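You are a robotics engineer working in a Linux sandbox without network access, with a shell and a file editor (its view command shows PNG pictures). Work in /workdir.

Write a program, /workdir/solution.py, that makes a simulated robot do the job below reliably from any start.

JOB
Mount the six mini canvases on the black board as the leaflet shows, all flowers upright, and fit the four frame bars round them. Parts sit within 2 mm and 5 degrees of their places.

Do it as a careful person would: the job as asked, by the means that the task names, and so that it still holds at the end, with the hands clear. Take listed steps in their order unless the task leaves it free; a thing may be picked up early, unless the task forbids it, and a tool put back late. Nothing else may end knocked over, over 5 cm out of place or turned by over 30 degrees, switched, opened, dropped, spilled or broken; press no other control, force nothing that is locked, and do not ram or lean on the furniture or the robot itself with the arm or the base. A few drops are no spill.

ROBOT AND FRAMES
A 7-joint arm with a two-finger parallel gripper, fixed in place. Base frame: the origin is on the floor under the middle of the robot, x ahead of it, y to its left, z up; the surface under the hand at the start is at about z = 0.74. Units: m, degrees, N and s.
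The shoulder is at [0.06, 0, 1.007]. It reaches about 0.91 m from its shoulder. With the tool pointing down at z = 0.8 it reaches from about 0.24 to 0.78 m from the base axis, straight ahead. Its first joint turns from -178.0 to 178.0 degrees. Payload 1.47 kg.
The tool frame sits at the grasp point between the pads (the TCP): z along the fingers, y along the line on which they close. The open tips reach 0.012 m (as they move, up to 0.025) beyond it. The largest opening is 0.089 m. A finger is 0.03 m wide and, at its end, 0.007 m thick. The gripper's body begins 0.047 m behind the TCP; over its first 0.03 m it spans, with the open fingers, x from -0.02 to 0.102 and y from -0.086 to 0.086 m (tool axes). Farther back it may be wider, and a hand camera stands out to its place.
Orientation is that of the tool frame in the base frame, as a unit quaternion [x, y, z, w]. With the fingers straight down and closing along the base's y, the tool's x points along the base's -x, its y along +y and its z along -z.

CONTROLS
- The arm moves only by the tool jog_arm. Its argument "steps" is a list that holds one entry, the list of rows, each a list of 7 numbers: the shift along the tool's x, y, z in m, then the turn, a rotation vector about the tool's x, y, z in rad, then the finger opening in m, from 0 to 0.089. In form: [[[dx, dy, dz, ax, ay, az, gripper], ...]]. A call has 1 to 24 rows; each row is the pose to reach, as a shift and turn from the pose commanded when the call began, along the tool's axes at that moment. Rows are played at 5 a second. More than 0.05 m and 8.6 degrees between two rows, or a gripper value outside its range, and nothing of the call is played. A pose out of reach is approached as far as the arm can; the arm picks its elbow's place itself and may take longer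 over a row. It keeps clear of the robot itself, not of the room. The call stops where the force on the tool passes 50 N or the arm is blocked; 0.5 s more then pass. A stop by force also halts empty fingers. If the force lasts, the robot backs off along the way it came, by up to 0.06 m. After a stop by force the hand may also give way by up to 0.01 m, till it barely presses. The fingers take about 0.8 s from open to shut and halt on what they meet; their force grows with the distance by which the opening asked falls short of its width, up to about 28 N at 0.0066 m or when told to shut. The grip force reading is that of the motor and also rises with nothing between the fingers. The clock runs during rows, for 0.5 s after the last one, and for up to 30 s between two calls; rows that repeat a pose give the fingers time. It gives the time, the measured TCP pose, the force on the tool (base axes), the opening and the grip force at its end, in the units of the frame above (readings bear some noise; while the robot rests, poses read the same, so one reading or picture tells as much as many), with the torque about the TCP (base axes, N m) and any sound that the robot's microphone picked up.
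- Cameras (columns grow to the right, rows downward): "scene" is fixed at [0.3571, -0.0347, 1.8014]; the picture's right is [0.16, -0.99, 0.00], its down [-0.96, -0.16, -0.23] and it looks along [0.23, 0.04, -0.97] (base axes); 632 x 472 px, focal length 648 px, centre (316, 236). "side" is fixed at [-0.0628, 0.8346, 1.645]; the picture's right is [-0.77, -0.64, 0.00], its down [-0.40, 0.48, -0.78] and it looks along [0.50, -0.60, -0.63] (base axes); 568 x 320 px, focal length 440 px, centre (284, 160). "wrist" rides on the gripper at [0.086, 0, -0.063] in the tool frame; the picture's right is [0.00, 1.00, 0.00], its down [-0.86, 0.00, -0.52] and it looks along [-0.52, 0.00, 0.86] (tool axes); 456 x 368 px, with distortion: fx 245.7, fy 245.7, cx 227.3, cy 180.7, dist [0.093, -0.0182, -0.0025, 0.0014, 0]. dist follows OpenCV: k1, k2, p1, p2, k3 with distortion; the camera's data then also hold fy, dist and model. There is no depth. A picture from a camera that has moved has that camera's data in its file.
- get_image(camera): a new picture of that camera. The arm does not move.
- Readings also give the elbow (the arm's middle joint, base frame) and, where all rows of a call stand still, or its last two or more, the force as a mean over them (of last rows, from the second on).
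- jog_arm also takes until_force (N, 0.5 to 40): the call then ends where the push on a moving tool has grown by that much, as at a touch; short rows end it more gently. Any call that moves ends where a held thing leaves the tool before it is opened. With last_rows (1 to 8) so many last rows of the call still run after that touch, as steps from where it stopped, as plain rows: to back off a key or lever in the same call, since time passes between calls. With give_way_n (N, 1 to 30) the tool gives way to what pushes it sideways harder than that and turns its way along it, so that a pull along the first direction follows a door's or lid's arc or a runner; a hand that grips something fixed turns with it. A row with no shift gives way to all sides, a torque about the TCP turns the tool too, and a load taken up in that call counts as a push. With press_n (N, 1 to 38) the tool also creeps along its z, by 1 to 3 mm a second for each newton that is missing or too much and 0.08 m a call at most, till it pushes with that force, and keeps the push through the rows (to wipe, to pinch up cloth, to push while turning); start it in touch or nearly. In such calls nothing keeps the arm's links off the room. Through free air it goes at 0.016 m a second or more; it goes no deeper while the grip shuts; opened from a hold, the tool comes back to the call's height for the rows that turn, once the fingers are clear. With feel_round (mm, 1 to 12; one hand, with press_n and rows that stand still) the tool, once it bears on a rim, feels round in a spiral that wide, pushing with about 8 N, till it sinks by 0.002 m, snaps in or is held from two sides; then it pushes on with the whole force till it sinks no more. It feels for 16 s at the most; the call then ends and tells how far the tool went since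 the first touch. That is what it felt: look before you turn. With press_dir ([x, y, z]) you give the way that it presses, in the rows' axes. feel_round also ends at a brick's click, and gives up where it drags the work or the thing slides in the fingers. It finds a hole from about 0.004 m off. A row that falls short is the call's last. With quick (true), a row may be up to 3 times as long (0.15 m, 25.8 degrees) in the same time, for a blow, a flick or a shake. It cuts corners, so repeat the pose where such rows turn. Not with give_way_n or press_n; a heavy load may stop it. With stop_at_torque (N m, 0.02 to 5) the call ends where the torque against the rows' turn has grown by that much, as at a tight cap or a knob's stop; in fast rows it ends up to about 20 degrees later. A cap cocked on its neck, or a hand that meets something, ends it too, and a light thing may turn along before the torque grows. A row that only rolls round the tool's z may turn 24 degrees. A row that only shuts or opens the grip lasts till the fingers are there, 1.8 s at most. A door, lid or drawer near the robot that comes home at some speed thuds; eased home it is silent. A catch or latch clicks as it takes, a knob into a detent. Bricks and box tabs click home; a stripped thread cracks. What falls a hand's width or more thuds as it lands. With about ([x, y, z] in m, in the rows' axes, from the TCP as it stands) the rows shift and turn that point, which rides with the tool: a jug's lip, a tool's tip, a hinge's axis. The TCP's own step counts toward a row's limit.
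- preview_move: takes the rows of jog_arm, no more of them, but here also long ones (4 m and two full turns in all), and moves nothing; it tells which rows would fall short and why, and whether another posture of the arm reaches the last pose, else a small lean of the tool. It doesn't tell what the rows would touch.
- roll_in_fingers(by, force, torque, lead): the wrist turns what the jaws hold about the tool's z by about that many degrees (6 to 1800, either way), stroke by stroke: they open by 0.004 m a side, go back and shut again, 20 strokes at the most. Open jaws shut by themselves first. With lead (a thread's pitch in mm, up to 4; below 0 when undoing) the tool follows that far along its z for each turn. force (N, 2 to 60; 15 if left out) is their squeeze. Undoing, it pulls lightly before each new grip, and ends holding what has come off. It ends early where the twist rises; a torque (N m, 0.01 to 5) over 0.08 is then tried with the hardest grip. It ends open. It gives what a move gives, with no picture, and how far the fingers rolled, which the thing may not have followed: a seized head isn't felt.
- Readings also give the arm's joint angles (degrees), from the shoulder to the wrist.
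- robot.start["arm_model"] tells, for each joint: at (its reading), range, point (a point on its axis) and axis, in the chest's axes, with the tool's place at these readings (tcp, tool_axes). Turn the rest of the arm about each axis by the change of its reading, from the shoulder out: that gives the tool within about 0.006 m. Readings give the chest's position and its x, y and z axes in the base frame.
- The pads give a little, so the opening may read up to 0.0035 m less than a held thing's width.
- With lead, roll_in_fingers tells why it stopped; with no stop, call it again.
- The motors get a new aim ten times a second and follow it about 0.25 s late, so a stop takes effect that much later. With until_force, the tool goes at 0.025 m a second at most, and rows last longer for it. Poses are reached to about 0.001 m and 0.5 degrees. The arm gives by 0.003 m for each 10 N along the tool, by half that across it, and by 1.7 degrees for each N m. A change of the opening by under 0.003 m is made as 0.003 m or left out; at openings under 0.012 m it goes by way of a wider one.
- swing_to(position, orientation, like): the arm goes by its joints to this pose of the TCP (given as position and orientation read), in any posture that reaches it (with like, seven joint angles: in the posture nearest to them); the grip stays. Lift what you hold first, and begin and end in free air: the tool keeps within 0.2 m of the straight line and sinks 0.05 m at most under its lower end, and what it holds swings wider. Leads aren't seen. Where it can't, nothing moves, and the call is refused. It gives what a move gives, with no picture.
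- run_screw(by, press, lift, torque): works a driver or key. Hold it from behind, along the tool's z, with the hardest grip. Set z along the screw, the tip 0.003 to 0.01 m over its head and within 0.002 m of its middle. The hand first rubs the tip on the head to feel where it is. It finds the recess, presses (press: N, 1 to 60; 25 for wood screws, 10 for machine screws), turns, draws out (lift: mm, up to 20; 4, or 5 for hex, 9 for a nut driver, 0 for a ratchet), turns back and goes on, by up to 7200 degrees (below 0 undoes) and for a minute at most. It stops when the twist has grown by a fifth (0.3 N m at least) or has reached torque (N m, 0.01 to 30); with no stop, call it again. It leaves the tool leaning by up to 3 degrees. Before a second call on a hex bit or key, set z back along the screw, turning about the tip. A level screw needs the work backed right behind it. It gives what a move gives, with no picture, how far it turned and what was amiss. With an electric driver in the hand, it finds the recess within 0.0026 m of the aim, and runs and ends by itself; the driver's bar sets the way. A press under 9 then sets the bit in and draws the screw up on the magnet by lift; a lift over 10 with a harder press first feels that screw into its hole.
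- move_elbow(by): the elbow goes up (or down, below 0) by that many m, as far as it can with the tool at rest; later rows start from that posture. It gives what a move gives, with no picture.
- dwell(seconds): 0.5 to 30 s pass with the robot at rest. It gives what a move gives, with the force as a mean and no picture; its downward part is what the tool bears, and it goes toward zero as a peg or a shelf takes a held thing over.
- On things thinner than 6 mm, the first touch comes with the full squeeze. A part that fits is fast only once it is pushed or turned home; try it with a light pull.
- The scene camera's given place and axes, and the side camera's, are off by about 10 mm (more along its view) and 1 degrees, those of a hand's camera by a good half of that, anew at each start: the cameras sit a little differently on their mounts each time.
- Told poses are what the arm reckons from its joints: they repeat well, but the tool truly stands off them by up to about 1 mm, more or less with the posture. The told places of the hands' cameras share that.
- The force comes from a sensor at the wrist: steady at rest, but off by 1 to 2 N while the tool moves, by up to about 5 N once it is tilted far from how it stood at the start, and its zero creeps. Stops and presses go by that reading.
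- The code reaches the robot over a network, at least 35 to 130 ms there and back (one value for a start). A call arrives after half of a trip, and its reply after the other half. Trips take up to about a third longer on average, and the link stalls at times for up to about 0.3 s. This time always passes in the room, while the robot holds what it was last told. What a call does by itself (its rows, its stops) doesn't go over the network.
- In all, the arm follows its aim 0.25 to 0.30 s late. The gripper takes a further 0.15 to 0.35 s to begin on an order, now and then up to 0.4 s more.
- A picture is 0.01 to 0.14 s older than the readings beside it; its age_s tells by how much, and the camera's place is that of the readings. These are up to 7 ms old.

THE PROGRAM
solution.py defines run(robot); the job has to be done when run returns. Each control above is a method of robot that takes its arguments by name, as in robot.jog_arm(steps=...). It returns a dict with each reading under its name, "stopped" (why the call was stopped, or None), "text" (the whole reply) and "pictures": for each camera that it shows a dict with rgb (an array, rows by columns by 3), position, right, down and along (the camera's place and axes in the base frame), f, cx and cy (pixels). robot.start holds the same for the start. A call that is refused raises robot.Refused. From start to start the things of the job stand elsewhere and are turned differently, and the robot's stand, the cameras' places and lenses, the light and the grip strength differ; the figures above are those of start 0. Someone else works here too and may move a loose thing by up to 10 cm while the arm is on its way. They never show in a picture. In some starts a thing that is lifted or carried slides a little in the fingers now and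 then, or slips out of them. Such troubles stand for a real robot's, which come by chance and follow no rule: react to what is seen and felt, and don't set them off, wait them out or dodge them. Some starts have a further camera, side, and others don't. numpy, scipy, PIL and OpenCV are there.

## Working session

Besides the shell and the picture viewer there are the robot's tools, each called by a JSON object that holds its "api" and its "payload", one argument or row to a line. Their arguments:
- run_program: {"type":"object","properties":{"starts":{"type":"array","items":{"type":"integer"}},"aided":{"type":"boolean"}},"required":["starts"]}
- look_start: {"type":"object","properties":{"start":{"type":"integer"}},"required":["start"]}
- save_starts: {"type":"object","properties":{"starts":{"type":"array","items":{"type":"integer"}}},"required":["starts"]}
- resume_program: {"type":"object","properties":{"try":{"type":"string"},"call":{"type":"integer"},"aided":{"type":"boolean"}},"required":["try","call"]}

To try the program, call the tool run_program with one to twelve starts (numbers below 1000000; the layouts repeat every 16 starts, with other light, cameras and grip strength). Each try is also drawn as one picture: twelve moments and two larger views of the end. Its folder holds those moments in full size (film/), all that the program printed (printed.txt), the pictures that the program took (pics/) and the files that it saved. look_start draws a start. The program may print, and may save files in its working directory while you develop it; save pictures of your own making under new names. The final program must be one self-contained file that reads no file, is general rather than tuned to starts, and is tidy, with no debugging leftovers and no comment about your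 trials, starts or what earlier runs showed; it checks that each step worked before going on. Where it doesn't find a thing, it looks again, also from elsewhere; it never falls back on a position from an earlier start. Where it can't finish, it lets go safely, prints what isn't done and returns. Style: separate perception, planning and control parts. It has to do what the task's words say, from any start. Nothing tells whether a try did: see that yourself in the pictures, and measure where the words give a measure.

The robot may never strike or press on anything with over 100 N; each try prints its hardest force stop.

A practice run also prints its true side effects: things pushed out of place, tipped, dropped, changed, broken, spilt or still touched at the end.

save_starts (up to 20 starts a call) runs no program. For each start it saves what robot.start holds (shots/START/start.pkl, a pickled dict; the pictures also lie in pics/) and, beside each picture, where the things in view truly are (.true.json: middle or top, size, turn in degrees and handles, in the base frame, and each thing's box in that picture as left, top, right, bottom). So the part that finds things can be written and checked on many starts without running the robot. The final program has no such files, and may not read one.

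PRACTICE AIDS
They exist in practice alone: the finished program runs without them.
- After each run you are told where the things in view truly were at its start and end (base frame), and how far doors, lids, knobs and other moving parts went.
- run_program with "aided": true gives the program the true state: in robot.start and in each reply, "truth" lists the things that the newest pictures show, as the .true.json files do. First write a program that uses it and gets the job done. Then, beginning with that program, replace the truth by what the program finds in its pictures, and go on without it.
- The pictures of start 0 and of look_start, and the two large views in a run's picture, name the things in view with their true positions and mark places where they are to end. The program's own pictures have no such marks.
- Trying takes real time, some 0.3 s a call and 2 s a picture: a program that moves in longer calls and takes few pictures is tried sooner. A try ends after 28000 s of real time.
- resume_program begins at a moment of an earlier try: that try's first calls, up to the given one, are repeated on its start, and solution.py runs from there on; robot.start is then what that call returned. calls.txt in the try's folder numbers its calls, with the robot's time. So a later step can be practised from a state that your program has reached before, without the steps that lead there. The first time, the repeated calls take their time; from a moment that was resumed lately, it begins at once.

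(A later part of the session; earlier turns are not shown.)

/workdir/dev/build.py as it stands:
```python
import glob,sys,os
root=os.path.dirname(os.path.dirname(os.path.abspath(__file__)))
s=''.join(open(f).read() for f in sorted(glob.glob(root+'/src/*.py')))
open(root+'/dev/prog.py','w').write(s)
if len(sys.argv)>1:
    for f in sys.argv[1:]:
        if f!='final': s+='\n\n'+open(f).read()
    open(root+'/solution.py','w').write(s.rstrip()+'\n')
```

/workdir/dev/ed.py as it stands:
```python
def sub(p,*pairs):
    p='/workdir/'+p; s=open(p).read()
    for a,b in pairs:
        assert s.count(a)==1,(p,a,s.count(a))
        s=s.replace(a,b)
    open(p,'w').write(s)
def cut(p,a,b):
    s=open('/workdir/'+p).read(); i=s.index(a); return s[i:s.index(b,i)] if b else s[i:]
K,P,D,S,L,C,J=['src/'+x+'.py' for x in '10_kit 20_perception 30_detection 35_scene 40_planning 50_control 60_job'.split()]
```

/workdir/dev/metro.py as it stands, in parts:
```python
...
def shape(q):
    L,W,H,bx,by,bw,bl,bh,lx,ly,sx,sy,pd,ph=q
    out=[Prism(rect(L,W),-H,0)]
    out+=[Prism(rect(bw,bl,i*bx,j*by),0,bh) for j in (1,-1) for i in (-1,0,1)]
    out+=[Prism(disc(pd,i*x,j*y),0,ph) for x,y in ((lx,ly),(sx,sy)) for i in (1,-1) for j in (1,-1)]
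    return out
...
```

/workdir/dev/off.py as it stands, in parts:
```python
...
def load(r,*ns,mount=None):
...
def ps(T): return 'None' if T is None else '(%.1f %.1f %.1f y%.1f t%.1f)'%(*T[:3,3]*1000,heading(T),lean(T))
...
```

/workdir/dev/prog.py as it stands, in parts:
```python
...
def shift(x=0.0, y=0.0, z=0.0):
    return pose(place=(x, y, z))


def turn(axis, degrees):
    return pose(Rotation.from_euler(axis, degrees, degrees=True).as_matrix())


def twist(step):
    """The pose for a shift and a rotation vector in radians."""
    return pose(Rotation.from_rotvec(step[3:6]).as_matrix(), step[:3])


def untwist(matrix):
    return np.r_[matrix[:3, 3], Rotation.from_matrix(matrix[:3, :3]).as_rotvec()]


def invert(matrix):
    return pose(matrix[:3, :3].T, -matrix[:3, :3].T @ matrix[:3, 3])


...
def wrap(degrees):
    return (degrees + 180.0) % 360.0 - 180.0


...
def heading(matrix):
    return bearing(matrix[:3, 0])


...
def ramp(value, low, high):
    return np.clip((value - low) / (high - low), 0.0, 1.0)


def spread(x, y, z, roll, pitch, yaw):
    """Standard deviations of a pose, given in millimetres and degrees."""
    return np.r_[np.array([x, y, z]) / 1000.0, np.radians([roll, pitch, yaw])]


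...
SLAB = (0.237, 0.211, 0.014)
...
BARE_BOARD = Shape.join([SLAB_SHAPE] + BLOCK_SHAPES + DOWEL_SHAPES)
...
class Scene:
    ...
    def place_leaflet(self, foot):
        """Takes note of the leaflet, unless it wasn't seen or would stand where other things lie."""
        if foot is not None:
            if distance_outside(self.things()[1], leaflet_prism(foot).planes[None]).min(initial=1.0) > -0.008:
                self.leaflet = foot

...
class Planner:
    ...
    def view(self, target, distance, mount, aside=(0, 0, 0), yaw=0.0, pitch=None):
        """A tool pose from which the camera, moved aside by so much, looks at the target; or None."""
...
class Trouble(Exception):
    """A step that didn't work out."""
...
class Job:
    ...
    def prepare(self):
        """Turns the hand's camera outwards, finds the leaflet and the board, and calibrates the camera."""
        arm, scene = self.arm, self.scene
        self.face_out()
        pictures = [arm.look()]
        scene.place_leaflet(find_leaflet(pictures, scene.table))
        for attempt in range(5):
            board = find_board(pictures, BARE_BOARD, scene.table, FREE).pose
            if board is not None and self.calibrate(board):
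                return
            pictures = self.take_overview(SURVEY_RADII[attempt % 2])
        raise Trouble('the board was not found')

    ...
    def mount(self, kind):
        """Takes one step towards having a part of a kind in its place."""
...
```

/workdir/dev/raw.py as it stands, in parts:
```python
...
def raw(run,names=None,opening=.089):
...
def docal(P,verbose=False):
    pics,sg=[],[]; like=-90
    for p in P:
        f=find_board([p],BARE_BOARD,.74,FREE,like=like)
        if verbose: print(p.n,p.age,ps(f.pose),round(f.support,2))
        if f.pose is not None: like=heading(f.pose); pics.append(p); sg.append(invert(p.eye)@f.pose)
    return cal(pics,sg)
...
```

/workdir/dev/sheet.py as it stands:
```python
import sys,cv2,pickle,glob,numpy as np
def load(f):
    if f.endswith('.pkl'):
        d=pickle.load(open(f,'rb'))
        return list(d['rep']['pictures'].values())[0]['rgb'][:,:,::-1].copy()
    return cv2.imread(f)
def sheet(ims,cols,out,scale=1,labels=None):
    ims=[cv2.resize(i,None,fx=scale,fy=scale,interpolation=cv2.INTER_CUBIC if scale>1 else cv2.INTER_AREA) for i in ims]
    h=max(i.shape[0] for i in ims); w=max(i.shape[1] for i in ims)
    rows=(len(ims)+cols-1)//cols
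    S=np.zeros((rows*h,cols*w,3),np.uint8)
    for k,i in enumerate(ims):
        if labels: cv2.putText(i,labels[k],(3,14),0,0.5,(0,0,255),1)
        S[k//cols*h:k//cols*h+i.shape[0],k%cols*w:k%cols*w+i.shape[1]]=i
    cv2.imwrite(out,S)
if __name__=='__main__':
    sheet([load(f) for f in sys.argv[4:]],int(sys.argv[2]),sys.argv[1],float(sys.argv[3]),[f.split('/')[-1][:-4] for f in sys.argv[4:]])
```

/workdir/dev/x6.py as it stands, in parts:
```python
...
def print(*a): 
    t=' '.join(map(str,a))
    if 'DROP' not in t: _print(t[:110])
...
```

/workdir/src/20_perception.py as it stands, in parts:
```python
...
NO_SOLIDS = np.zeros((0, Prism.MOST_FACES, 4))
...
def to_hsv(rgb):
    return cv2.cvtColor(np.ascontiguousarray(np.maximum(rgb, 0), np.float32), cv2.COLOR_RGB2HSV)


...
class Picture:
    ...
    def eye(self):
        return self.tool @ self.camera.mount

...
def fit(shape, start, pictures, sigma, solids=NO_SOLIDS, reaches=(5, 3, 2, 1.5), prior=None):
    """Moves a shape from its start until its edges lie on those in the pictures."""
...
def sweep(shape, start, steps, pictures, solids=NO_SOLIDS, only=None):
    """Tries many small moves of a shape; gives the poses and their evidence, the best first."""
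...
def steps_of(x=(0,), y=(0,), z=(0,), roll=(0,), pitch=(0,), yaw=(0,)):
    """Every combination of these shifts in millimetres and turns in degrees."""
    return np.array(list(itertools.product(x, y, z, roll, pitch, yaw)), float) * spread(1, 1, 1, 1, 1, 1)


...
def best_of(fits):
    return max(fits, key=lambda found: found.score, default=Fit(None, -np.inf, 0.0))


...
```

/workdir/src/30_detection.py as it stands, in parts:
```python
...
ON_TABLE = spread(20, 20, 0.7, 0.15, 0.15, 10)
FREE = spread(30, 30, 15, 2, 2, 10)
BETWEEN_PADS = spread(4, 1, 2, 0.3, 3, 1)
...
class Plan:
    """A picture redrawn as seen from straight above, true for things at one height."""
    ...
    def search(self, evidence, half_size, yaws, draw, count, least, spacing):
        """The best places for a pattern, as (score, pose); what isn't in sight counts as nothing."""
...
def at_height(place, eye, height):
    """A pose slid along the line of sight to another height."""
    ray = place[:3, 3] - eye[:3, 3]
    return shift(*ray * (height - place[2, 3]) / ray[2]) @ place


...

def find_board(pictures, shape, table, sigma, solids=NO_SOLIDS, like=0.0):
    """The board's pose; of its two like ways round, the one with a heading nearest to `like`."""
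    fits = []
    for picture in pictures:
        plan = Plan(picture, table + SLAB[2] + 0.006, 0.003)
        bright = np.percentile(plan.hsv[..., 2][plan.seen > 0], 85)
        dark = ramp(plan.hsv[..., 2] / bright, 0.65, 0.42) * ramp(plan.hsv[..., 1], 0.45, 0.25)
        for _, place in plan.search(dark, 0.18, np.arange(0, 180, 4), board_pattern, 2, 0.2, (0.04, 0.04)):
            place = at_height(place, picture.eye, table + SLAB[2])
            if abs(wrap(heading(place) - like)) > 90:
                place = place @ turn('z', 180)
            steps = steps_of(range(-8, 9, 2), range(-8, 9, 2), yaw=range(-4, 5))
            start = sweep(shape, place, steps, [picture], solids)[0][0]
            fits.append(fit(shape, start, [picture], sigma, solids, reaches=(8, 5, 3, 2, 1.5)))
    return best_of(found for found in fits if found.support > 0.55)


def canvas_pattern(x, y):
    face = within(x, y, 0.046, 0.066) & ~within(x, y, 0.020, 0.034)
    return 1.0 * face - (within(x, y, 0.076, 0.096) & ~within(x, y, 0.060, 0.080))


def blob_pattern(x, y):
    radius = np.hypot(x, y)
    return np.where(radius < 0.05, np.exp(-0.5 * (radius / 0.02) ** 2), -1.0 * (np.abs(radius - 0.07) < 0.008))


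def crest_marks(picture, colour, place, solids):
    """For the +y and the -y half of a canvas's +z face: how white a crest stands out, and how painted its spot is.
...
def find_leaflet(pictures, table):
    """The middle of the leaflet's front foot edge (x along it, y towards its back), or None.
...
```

```bash
cd /workdir/dev; python3 - <<'E'
from ed import *
sub(D,(cut(D,'def find_board(','def canvas_pattern'),'''def find_board(pictures, shape, table, sigma, solids=NO_SOLIDS, like=0.0):
    """The board's pose; of its two like ways round, the one with a heading nearest to `like`."""
    steps = steps_of(range(-8, 9, 2), range(-8, 9, 2), yaw=range(-4, 5))
    levels = int(2 * sigma[2] / 0.01)
    heights = table + SLAB[2] + 0.01 * np.arange(-levels, levels + 1)
    fits = []
    for picture in pictures:
        plan = Plan(picture, table + SLAB[2] + 0.006, 0.003)
        bright = np.percentile(plan.hsv[..., 2][plan.seen > 0], 85)
        dark = ramp(plan.hsv[..., 2] / bright, 0.65, 0.42) * ramp(plan.hsv[..., 1], 0.45, 0.25)
        for _, place in plan.search(dark, 0.18, np.arange(0, 180, 4), board_pattern, 2, 0.2, (0.04, 0.04)):
            if abs(wrap(heading(place) - like)) > 90:
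                place = place @ turn('z', 180)
            sweeps = [sweep(shape, at_height(place, picture.eye, top), steps, [picture], solids) for top in heights]
            places, _ = max(sweeps, key=lambda out: out[1][0])
            fits.append(fit(shape, places[0], [picture], sigma, solids, reaches=(8, 5, 3, 2, 1.5)))
    return best_of(found for found in fits if found.support > 0.55)


def sight_board(pictures, table):
    """Finds the board with the uncalibrated camera, and by its height sets the camera right along its view."""
    board, camera = find_board(pictures, BARE_BOARD, table, FREE).pose, pictures[0].camera
    if board is not None:
        camera.mount = camera.mount @ shift(z=(table + SLAB[2] - board[2, 3]) / pictures[0].eye[2, 2])
    return board


'''),("FREE = spread(30, 30, 15, 2, 2, 10)","FREE = spread(30, 30, 16, 2, 2, 10)"))
sub(J,('''        scene.place_leaflet(find_leaflet(pictures, scene.table))
        for attempt in range(5):
            board = find_board(pictures, BARE_BOARD, scene.table, FREE).pose
''','''        for attempt in range(5):
            board = sight_board(pictures, scene.table)
            scene.place_leaflet(find_leaflet(pictures, scene.table))
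'''),("raise Trouble('the board was not found')","raise Trouble('the camera could not be calibrated on the board')"))
E
python3 build.py; cat > t30.py <<'E'
from raw import *
rng=np.random.default_rng(1)
for s in range(100,108):
    P=raw(f'027_start{s}',range(0,7)); cam=P[0].camera; told=cam.mount
    b=sight_board(P[:1],.74); m,b,S,mis=docal(P[1:]); true=cam.mount@twist(m*spread(1,1,1,1,1,1))
    print(s,'n',len(S),(untwist(invert(told)@true)/spread(1,1,1,1,1,1)).round(1),ps(b),'slack %.2f mis %.2f'%(np.abs(S[:,:3]).max(),mis),'leaflet',ps(find_leaflet(P[:1],.74)))
    for dz in (-40,-25,25,40):
        e=np.r_[rng.normal(size=2)*8,dz,rng.normal(size=3)*1.0]; cam.mount=true@twist(e*spread(1,1,1,1,1,1)); t=time.time()
        b=sight_board(P[:1],.74)
        if b is None: print('   ',e.round(0),'NONE'); continue
        lf=find_leaflet(P[:1],.74); m,b,S,mis=docal(P[1:]); r=untwist(invert(true)@cam.mount@twist(m*spread(1,1,1,1,1,1)))/spread(1,1,1,1,1,1)
        print('   ',e.round(0),'n',len(S),r.round(1),'slack %.2f mis %.2f'%(np.abs(S[:,:3]).max(),mis),ps(lf),'%.1fs'%(time.time()-t))
E
python3 t30.py
```

```text
100 n 6 [-2.   2.8 12.2  0.2 -0.4 -0.2] (526.0 21.0 754.0 y-1.3 t0.1) slack 0.18 mis 0.21 leaflet (783.5 27.4 740.0 y-88.0 t0.0)
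    [  3.   7. -40.   0.  -1.   1.] n 6 [ 0.1 -0.   0.   0.  -0.   0. ] slack 0.18 mis 0.22 (776.4 41.2 740.0 y-90.5 t0.0) 5.2s
    [  4.  -4. -25.   1.   0.   0.] n 6 [-0.  0. -0.  0.  0. -0.] slack 0.18 mis 0.21 (791.5 27.6 740.0 y-88.0 t0.0) 5.6s
    [ 0.  4. 25. -1. -0. -0.] n 6 [-0.1 -0.   0.  -0.   0.  -0. ] slack 0.18 mis 0.22 (767.1 38.8 740.0 y-88.0 t0.0) 5.3s
    [ 5.  0. 40. -0. -1. -0.] n 6 [ 0. -0.  0. -0. -0. -0.] slack 0.18 mis 0.21 (775.7 42.8 740.0 y-89.5 t0.0) 5.3s
101 n 6 [  4.4   2.8 -23.7  -0.2   0.8  -0.1] (607.4 1.8 753.9 y-91.8 t0.2) slack 0.25 mis 0.33 leaflet (799.3 33.9 740.0 y-87.0 t0.0)
    [  0.  -2. -40.   1.   1.  -3.] n 6 [-0.4  0.  -0.   0.   0.1 -0.2] slack 0.23 mis 0.33 (802.6 23.0 740.0 y-83.5 t0.0) 5.2s
    [-15.  -1. -25.  -0.   0.   0.] n 6 [-0.1 -0.   0.  -0.   0.  -0. ] slack 0.24 mis 0.33 (791.3 36.4 740.0 y-86.5 t0.0) 4.9s
    [17. -9. 25. -0.  2.  1.] n 6 [ 0.  -0.1 -0.  -0.   0.  -0. ] slack 0.22 mis 0.33 (795.8 -17.6 740.0 y-85.5 t0.0) 4.6s
    [ 5. -4. 40. -2.  0.  0.] n 6 [ 0.  -0.1  0.  -0.   0.  -0. ] slack 0.24 mis 0.33 (784.2 17.1 740.0 y-87.0 t0.0) 4.7s
102 n 6 [-3.2  4.3  7.5 -0.7  0.2  0.2] (678.2 -52.8 753.7 y-91.4 t0.0) slack 0.17 mis 0.23 leaflet (848.2 5.2 740.0 y-91.0 t0.0)
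    [-10.  -5. -40.  -0.  -1.  -0.] n 6 [-0. -0. -0. -0. -0.  0.] slack 0.16 mis 0.23 None 5.4s
    [  1.   0. -25.  -1.   1.   1.] n 6 [ 0.  0. -0.  0. -0.  0.] slack 0.17 mis 0.23 None 5.5s
    [ 3. -7. 25.  1. -1.  1.] n 6 [ 0. -0.  0. -0. -0.  0.] slack 0.17 mis 0.23 None 5.5s
    [-9.  7. 40. -0. -1. -0.] n 6 [-0.  0.  0.  0.  0. -0.] slack 0.16 mis 0.23 (832.6 68.7 740.0 y-90.5 t0.0) 4.8s
103 n 6 [ 3.4 -2.7  7.7  0.4  0.4 -0.3] (658.0 4.6 754.8 y-93.5 t0.2) slack 0.58 mis 0.38 leaflet (799.4 32.9 740.0 y-88.5 t0.0)
    [  0.   2. -40.  -1.  -1.   0.] n 6 [ 0.  0. -0.  0. -0. -0.] slack 0.56 mis 0.38 (791.5 33.8 740.0 y-89.0 t0.0) 5.1s
    [ -4.   2. -25.   1.  -2.   0.] n 6 [ 0.1  0.   0.   0.  -0.   0. ] slack 0.59 mis 0.37 (808.4 44.9 740.0 y-90.5 t0.0) 5.1s
    [10. -2. 25. -1.  1.  0.] n 6 [ 0.1  0.  -0.   0.  -0.   0. ] slack 0.63 mis 0.38 (800.5 6.9 740.0 y-87.5 t0.0) 4.5s
    [ 7. -3. 40. -1. -0. -0.] n 6 [ 0.1 -0.  -0.  -0.  -0.  -0. ] slack 0.61 mis 0.38 (791.9 18.6 740.0 y-87.5 t0.0) 4.5s
104 n 6 [-3.2 -7.8 -2.   0.  -0.1  0.6] (590.8 -36.0 754.3 y-95.9 t0.1) slack 0.17 mis 0.29 leaflet (847.4 -42.8 740.0 y-91.0 t0.0)
    [  6.   2. -40.  -2.  -1.   1.] n 6 [ 0.2 -0.1 -0.  -0.  -0.1  0.1] slack 0.16 mis 0.29 (831.9 -33.4 740.0 y-94.5 t0.0) 5.0s
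    [  5.  -5. -25.  -0.   0.   0.] n 6 [ 0.  -0.2 -0.  -0.  -0.   0. ] slack 0.17 mis 0.29 (854.7 -49.3 740.0 y-92.5 t0.0) 4.9s
    [ 7.  2. 25. -0. -0.  1.] n 6 [ 0.1 -0.1 -0.  -0.  -0.   0.1] slack 0.16 mis 0.29 (846.8 -47.2 740.0 y-94.0 t0.0) 5.2s
    [-18.  -1.  40.   0.  -1.   0.] n 6 [-0.  -0.1 -0.  -0.  -0.   0. ] slack 0.17 mis 0.29 (856.7 -8.8 740.0 y-93.0 t0.0) 4.8s
105 n 6 [ 4.3 -4.6 -5.5  0.2  0.2  0.1] (540.0 72.0 753.8 y-12.6 t0.1) slack 0.26 mis 0.23 leaflet (782.3 53.0 740.0 y-87.0 t0.0)
    [ -5.   7. -40.  -0.   1.   1.] n 6 [ 0.  0. -0. -0. -0.  0.] slack 0.26 mis 0.23 (783.1 38.2 740.0 y-87.5 t0.0) 4.9s
    [  3.  -7. -25.  -2.   2.  -0.] n 6 [-0.1 -0.  -0.  -0.   0.  -0. ] slack 0.26 mis 0.23 (777.2 19.8 740.0 y-85.0 t0.0) 5.4s
    [-6.  1. 25. -0.  1.  0.] n 6 [-0. -0. -0. -0.  0.  0.] slack 0.26 mis 0.23 (783.2 41.6 740.0 y-85.5 t0.0) 5.5s
    [ 0. -6. 40.  0. -1.  1.] n 6 [ 0.1 -0.  -0.  -0.  -0.   0. ] slack 0.27 mis 0.23 (798.8 47.9 740.0 y-88.0 t0.0) 5.9s
106 n 6 [-1.9  3.1 -9.3 -0.3 -0.2 -0.1] (679.8 4.9 754.4 y2.9 t0.0) slack 0.23 mis 0.23 leaflet (847.6 -38.6 740.0 y-94.5 t0.0)
    [ 12. -12. -40.  -2.   1.   3.] n 6 [ 0.1 -0.1 -0.  -0.  -0.   0.1] slack 0.24 mis 0.23 (830.0 -63.1 740.0 y-96.0 t0.0) 5.5s
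    [ -8. -10. -25.   1.  -1.  -1.] n 6 [-0.1 -0.  -0.  -0.   0.  -0. ] slack 0.22 mis 0.22 (857.4 -15.3 740.0 y-94.5 t0.0) 5.6s
    [-3.  4. 25. -0.  0. -0.] n 6 [ 0.   0.1 -0.   0.  -0.  -0. ] slack 0.22 mis 0.23 (831.9 -30.1 740.0 y-94.0 t0.0) 5.4s
    [-7. -3. 40. -1.  0. -1.] n 6 [-0.1  0.  -0.  -0.   0.  -0.1] slack 0.21 mis 0.22 (831.9 -20.3 740.0 y-92.5 t0.0) 5.4s
107 n 6 [  5.7   1.4 -10.6   0.3  -0.   -0. ] (614.9 -40.6 754.1 y-90.1 t0.1) slack 0.23 mis 0.23 leaflet (792.0 -68.0 740.0 y-90.0 t0.0)
    [ -9.  12. -40.  -0.  -0.   1.] n 6 [ 0.  -0.  -0.1 -0.  -0.   0. ] slack 0.22 mis 0.30 (776.6 -65.2 740.0 y-89.5 t0.0) 5.2s
    [ -3.  -2. -25.   0.   0.  -1.] n 6 [-0.1 -0.   0.  -0.   0.  -0.1] slack 0.22 mis 0.23 (794.0 -67.2 740.0 y-88.5 t0.0) 5.5s
    [ 7. -5. 25. -1. -1. -0.] n 6 [ 0.1 -0.1  0.  -0.  -0.  -0. ] slack 0.23 mis 0.23 (784.0 -68.0 740.0 y-90.0 t0.0) 5.6s
    [13. -9. 40.  0. -2. -0.] n 6 [ 0.1 -0.1 -0.  -0.  -0.   0. ] slack 0.24 mis 0.23 (798.3 -63.9 740.0 y-92.0 t0.0) 5.6s
```

```bash
cd /workdir; ls shots | head -30; ls shots/$(ls shots | head -1)
```

```text
0
1
10
11
12
13
14
15
2
3
4
5
6
7
8
9
pics
start.pkl
```

{"api": "save_starts", "payload": {
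  "starts": [200,201,202,203,204,205,206,207,208,209,210,211,212,213,214,215,216,217,218,219]
}}

```text
shots/200: start.pkl, pics/000_scene.true.json, pics/000_wrist.true.json, pics/000_side.true.json
shots/201: start.pkl, pics/000_scene.true.json, pics/000_wrist.true.json, pics/000_side.true.json
shots/202: start.pkl, pics/000_scene.true.json, pics/000_wrist.true.json, pics/000_side.true.json
shots/203: start.pkl, pics/000_scene.true.json, pics/000_wrist.true.json, pics/000_side.true.json
shots/204: start.pkl, pics/000_scene.true.json, pics/000_wrist.true.json, pics/000_side.true.json
shots/205: start.pkl, pics/000_scene.true.json, pics/000_wrist.true.json, pics/000_side.true.json
shots/206: start.pkl, pics/000_scene.true.json, pics/000_wrist.true.json, pics/000_side.true.json
shots/207: start.pkl, pics/000_scene.true.json, pics/000_wrist.true.json, pics/000_side.true.json
shots/208: start.pkl, pics/000_scene.true.json, pics/000_wrist.true.json, pics/000_side.true.json
shots/209: start.pkl, pics/000_scene.true.json, pics/000_wrist.true.json, pics/000_side.true.json
shots/210: start.pkl, pics/000_scene.true.json, pics/000_wrist.true.json, pics/000_side.true.json
shots/211: start.pkl, pics/000_scene.true.json, pics/000_wrist.true.json, pics/000_side.true.json
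shots/212: start.pkl, pics/000_scene.true.json, pics/000_wrist.true.json, pics/000_side.true.json
shots/213: start.pkl, pics/000_scene.true.json, pics/000_wrist.true.json, pics/000_side.true.json
shots/214: start.pkl, pics/000_scene.true.json, pics/000_wrist.true.json, pics/000_side.true.json
shots/215: start.pkl, pics/000_scene.true.json, pics/000_wrist.true.json, pics/000_side.true.json
shots/216: start.pkl, pics/000_scene.true.json, pics/000_wrist.true.json, pics/000_side.true.json
shots/217: start.pkl, pics/000_scene.true.json, pics/000_wrist.true.json, pics/000_side.true.json
shots/218: start.pkl, pics/000_scene.true.json, pics/000_wrist.true.json, pics/000_side.true.json
shots/219: start.pkl, pics/000_scene.true.json, pics/000_wrist.true.json, pics/000_side.true.json
```

{"api": "save_starts", "payload": {
  "starts": [220,221,222,223,224,225,226,227,228,229,230,231,232,233,234,235,236,237,238,239]
}}

```text
shots/220: start.pkl, pics/000_scene.true.json, pics/000_wrist.true.json, pics/000_side.true.json
shots/221: start.pkl, pics/000_scene.true.json, pics/000_wrist.true.json, pics/000_side.true.json
shots/222: start.pkl, pics/000_scene.true.json, pics/000_wrist.true.json, pics/000_side.true.json
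shots/223: start.pkl, pics/000_scene.true.json, pics/000_wrist.true.json, pics/000_side.true.json
shots/224: start.pkl, pics/000_scene.true.json, pics/000_wrist.true.json, pics/000_side.true.json
shots/225: start.pkl, pics/000_scene.true.json, pics/000_wrist.true.json, pics/000_side.true.json
shots/226: start.pkl, pics/000_scene.true.json, pics/000_wrist.true.json, pics/000_side.true.json
shots/227: start.pkl, pics/000_scene.true.json, pics/000_wrist.true.json, pics/000_side.true.json
shots/228: start.pkl, pics/000_scene.true.json, pics/000_wrist.true.json, pics/000_side.true.json
shots/229: start.pkl, pics/000_scene.true.json, pics/000_wrist.true.json, pics/000_side.true.json
shots/230: start.pkl, pics/000_scene.true.json, pics/000_wrist.true.json, pics/000_side.true.json
shots/231: start.pkl, pics/000_scene.true.json, pics/000_wrist.true.json, pics/000_side.true.json
shots/232: start.pkl, pics/000_scene.true.json, pics/000_wrist.true.json, pics/000_side.true.json
shots/233: start.pkl, pics/000_scene.true.json, pics/000_wrist.true.json, pics/000_side.true.json
shots/234: start.pkl, pics/000_scene.true.json, pics/000_wrist.true.json, pics/000_side.true.json
shots/235: start.pkl, pics/000_scene.true.json, pics/000_wrist.true.json, pics/000_side.true.json
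shots/236: start.pkl, pics/000_scene.true.json, pics/000_wrist.true.json, pics/000_side.true.json
shots/237: start.pkl, pics/000_scene.true.json, pics/000_wrist.true.json, pics/000_side.true.json
shots/238: start.pkl, pics/000_scene.true.json, pics/000_wrist.true.json, pics/000_side.true.json
shots/239: start.pkl, pics/000_scene.true.json, pics/000_wrist.true.json, pics/000_side.true.json
```

{"api": "save_starts", "payload": {
  "starts": [240,241,242,243,244,245,246,247,248,249,250,251,252,253,254,255,256,257,258,259]
}}

```text
shots/240: start.pkl, pics/000_scene.true.json, pics/000_wrist.true.json, pics/000_side.true.json
shots/241: start.pkl, pics/000_scene.true.json, pics/000_wrist.true.json, pics/000_side.true.json
shots/242: start.pkl, pics/000_scene.true.json, pics/000_wrist.true.json, pics/000_side.true.json
shots/243: start.pkl, pics/000_scene.true.json, pics/000_wrist.true.json, pics/000_side.true.json
shots/244: start.pkl, pics/000_scene.true.json, pics/000_wrist.true.json, pics/000_side.true.json
shots/245: start.pkl, pics/000_scene.true.json, pics/000_wrist.true.json, pics/000_side.true.json
shots/246: start.pkl, pics/000_scene.true.json, pics/000_wrist.true.json, pics/000_side.true.json
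shots/247: start.pkl, pics/000_scene.true.json, pics/000_wrist.true.json, pics/000_side.true.json
shots/248: start.pkl, pics/000_scene.true.json, pics/000_wrist.true.json, pics/000_side.true.json
shots/249: start.pkl, pics/000_scene.true.json, pics/000_wrist.true.json, pics/000_side.true.json
shots/250: start.pkl, pics/000_scene.true.json, pics/000_wrist.true.json, pics/000_side.true.json
shots/251: start.pkl, pics/000_scene.true.json, pics/000_wrist.true.json, pics/000_side.true.json
shots/252: start.pkl, pics/000_scene.true.json, pics/000_wrist.true.json, pics/000_side.true.json
shots/253: start.pkl, pics/000_scene.true.json, pics/000_wrist.true.json, pics/000_side.true.json
shots/254: start.pkl, pics/000_scene.true.json, pics/000_wrist.true.json, pics/000_side.true.json
shots/255: start.pkl, pics/000_scene.true.json, pics/000_wrist.true.json, pics/000_side.true.json
shots/256: start.pkl, pics/000_scene.true.json, pics/000_wrist.true.json, pics/000_side.true.json
shots/257: start.pkl, pics/000_scene.true.json, pics/000_wrist.true.json, pics/000_side.true.json
shots/258: start.pkl, pics/000_scene.true.json, pics/000_wrist.true.json, pics/000_side.true.json
shots/259: start.pkl, pics/000_scene.true.json, pics/000_wrist.true.json, pics/000_side.true.json
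```

{"api": "save_starts", "payload": {
  "starts": [260,261,262,263,264,265,266,267,268,269,270,271,272,273,274,275,276,277,278,279]
}}

```text
shots/260: start.pkl, pics/000_scene.true.json, pics/000_wrist.true.json, pics/000_side.true.json
shots/261: start.pkl, pics/000_scene.true.json, pics/000_wrist.true.json, pics/000_side.true.json
shots/262: start.pkl, pics/000_scene.true.json, pics/000_wrist.true.json, pics/000_side.true.json
shots/263: start.pkl, pics/000_scene.true.json, pics/000_wrist.true.json, pics/000_side.true.json
shots/264: start.pkl, pics/000_scene.true.json, pics/000_wrist.true.json, pics/000_side.true.json
shots/265: start.pkl, pics/000_scene.true.json, pics/000_wrist.true.json, pics/000_side.true.json
shots/266: start.pkl, pics/000_scene.true.json, pics/000_wrist.true.json, pics/000_side.true.json
shots/267: start.pkl, pics/000_scene.true.json, pics/000_wrist.true.json, pics/000_side.true.json
shots/268: start.pkl, pics/000_scene.true.json, pics/000_wrist.true.json, pics/000_side.true.json
shots/269: start.pkl, pics/000_scene.true.json, pics/000_wrist.true.json, pics/000_side.true.json
shots/270: start.pkl, pics/000_scene.true.json, pics/000_wrist.true.json, pics/000_side.true.json
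shots/271: start.pkl, pics/000_scene.true.json, pics/000_wrist.true.json, pics/000_side.true.json
shots/272: start.pkl, pics/000_scene.true.json, pics/000_wrist.true.json, pics/000_side.true.json
shots/273: start.pkl, pics/000_scene.true.json, pics/000_wrist.true.json, pics/000_side.true.json
shots/274: start.pkl, pics/000_scene.true.json, pics/000_wrist.true.json, pics/000_side.true.json
shots/275: start.pkl, pics/000_scene.true.json, pics/000_wrist.true.json, pics/000_side.true.json
shots/276: start.pkl, pics/000_scene.true.json, pics/000_wrist.true.json, pics/000_side.true.json
shots/277: start.pkl, pics/000_scene.true.json, pics/000_wrist.true.json, pics/000_side.true.json
shots/278: start.pkl, pics/000_scene.true.json, pics/000_wrist.true.json, pics/000_side.true.json
shots/279: start.pkl, pics/000_scene.true.json, pics/000_wrist.true.json, pics/000_side.true.json
```

```bash
cd /workdir/dev; cat > t31.py <<'E'
from off import *
import os,json
from PIL import Image
rows=[]
def stats(rgb):
    f=rgb.astype(np.float32)/255; h,s,v=np.moveaxis(to_hsv(f),-1,0)
    table=(h>15)&(h<70)&(s>.12)&(s<.5)&(v>.3)
    g=f.mean(2); hp=g-cv2.GaussianBlur(g,(0,0),1.0); dark=cv2.erode((cv2.GaussianBlur(g,(0,0),1)<.2).astype(np.uint8),np.ones((5,5)))>0
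    noise=1.48*np.median(np.abs(hp[table]))*255
    gx=np.hypot(*np.gradient(g)); g2=np.hypot(*np.gradient(cv2.GaussianBlur(g,(0,0),2)))
    top=g2>np.percentile(g2,99); sharp=gx[top].mean()/g2[top].mean()
    m=np.median(f[table],0)
    return table.mean(),m.mean(),m[0]/m[1],m[2]/m[1],noise,sharp,(f.max(2)>.99).mean()
names=sorted(map(int,os.listdir('../shots')))
for n in names:
    st=pickle.load(open(f'../shots/{n}/start.pkl','rb')); w=st['pictures']['wrist']
    rows.append((n,*stats(w['rgb']),w['f'],w['dist'][0] if 'dist' in w else 0,w['rgb'].shape[1]))
for n in range(100,108):
    rows.append((n,*stats(np.array(Image.open(f'../runs/027_start{n}/pics/000_wrist.png').convert('RGB'))),0,0,0))
R=np.array(rows); np.set_printoptions(precision=3)
for k,name in enumerate('table bright r/g b/g noise sharp clip f k1 w'.split(),1):
    o=R[np.argsort(R[:,k])]; print(name,'low',[(int(r[0]),round(r[k],3)) for r in o[:5]],'med',round(np.median(R[:,k]),3),'high',[(int(r[0]),round(r[k],3)) for r in o[-5:]])
E
python3 t31.py | sed 's/np.float64//g'
```

```text
table low [(255, (0.462)), (212, (0.498)), (217, (0.512)), (257, (0.513)), (275, (0.534))] med 0.638 high [(3, (0.73)), (10, (0.74)), (267, (0.74)), (2, (0.754)), (6, (0.782))]
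bright low [(207, (0.51)), (225, (0.512)), (267, (0.529)), (241, (0.536)), (100, (0.536))] med 0.637 high [(236, (0.757)), (15, (0.769)), (221, (0.801)), (232, (0.808)), (11, (0.814))]
r/g low [(7, (1.055)), (204, (1.065)), (8, (1.067)), (11, (1.07)), (5, (1.075))] med 1.132 high [(227, (1.203)), (260, (1.205)), (102, (1.216)), (271, (1.217)), (202, (1.227))]
b/g low [(208, (0.721)), (102, (0.725)), (246, (0.728)), (267, (0.73)), (254, (0.733))] med 0.781 high [(252, (0.845)), (257, (0.846)), (13, (0.852)), (221, (0.852)), (244, (0.865))]
noise low [(235, (0.827)), (273, (0.837)), (253, (0.859)), (2, (0.866)), (262, (0.869))] med 1.273 high [(247, (2.073)), (4, (2.119)), (105, (2.216)), (232, (2.217)), (221, (2.323))]
sharp low [(6, (1.676)), (223, (1.712)), (101, (1.719)), (13, (1.733)), (8, (1.734))] med 2.094 high [(238, (2.462)), (0, (2.511)), (103, (2.586)), (234, (2.633)), (250, (2.706))]
clip low [(13, (0.0)), (9, (0.0)), (212, (0.0)), (207, (0.0)), (204, (0.0))] med 0.0 high [(11, (0.076)), (208, (0.081)), (265, (0.145)), (232, (0.148)), (236, (0.2))]
f low [(100, (0.0)), (101, (0.0)), (102, (0.0)), (103, (0.0)), (104, (0.0))] med 245.7 high [(276, (245.7)), (275, (245.7)), (274, (245.7)), (273, (245.7)), (272, (245.7))]
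k1 low [(100, (0.0)), (101, (0.0)), (102, (0.0)), (103, (0.0)), (104, (0.0))] med 0.093 high [(276, (0.093)), (275, (0.093)), (274, (0.093)), (273, (0.093)), (272, (0.093))]
w low [(100, (0.0)), (101, (0.0)), (102, (0.0)), (103, (0.0)), (104, (0.0))] med 456.0 high [(276, (456.0)), (275, (456.0)), (274, (456.0)), (273, (456.0)), (272, (456.0))]
```

```bash
cd /workdir/dev; python3 - <<'E'
from sheet import *
ns=[236,232,265,221,207,225,202,244,208,223,250,255]
sheet([cv2.imread(f'../shots/{n}/pics/000_wrist.png') if 0 else pickle.load(open(f'../shots/{n}/start.pkl','rb'))['pictures']['wrist']['rgb'][:,:,::-1].copy() for n in ns],4,'../view/a.png',0.8,list(map(str,ns)))
E
python3 build.py hook.py
```

```text
(no output)
```

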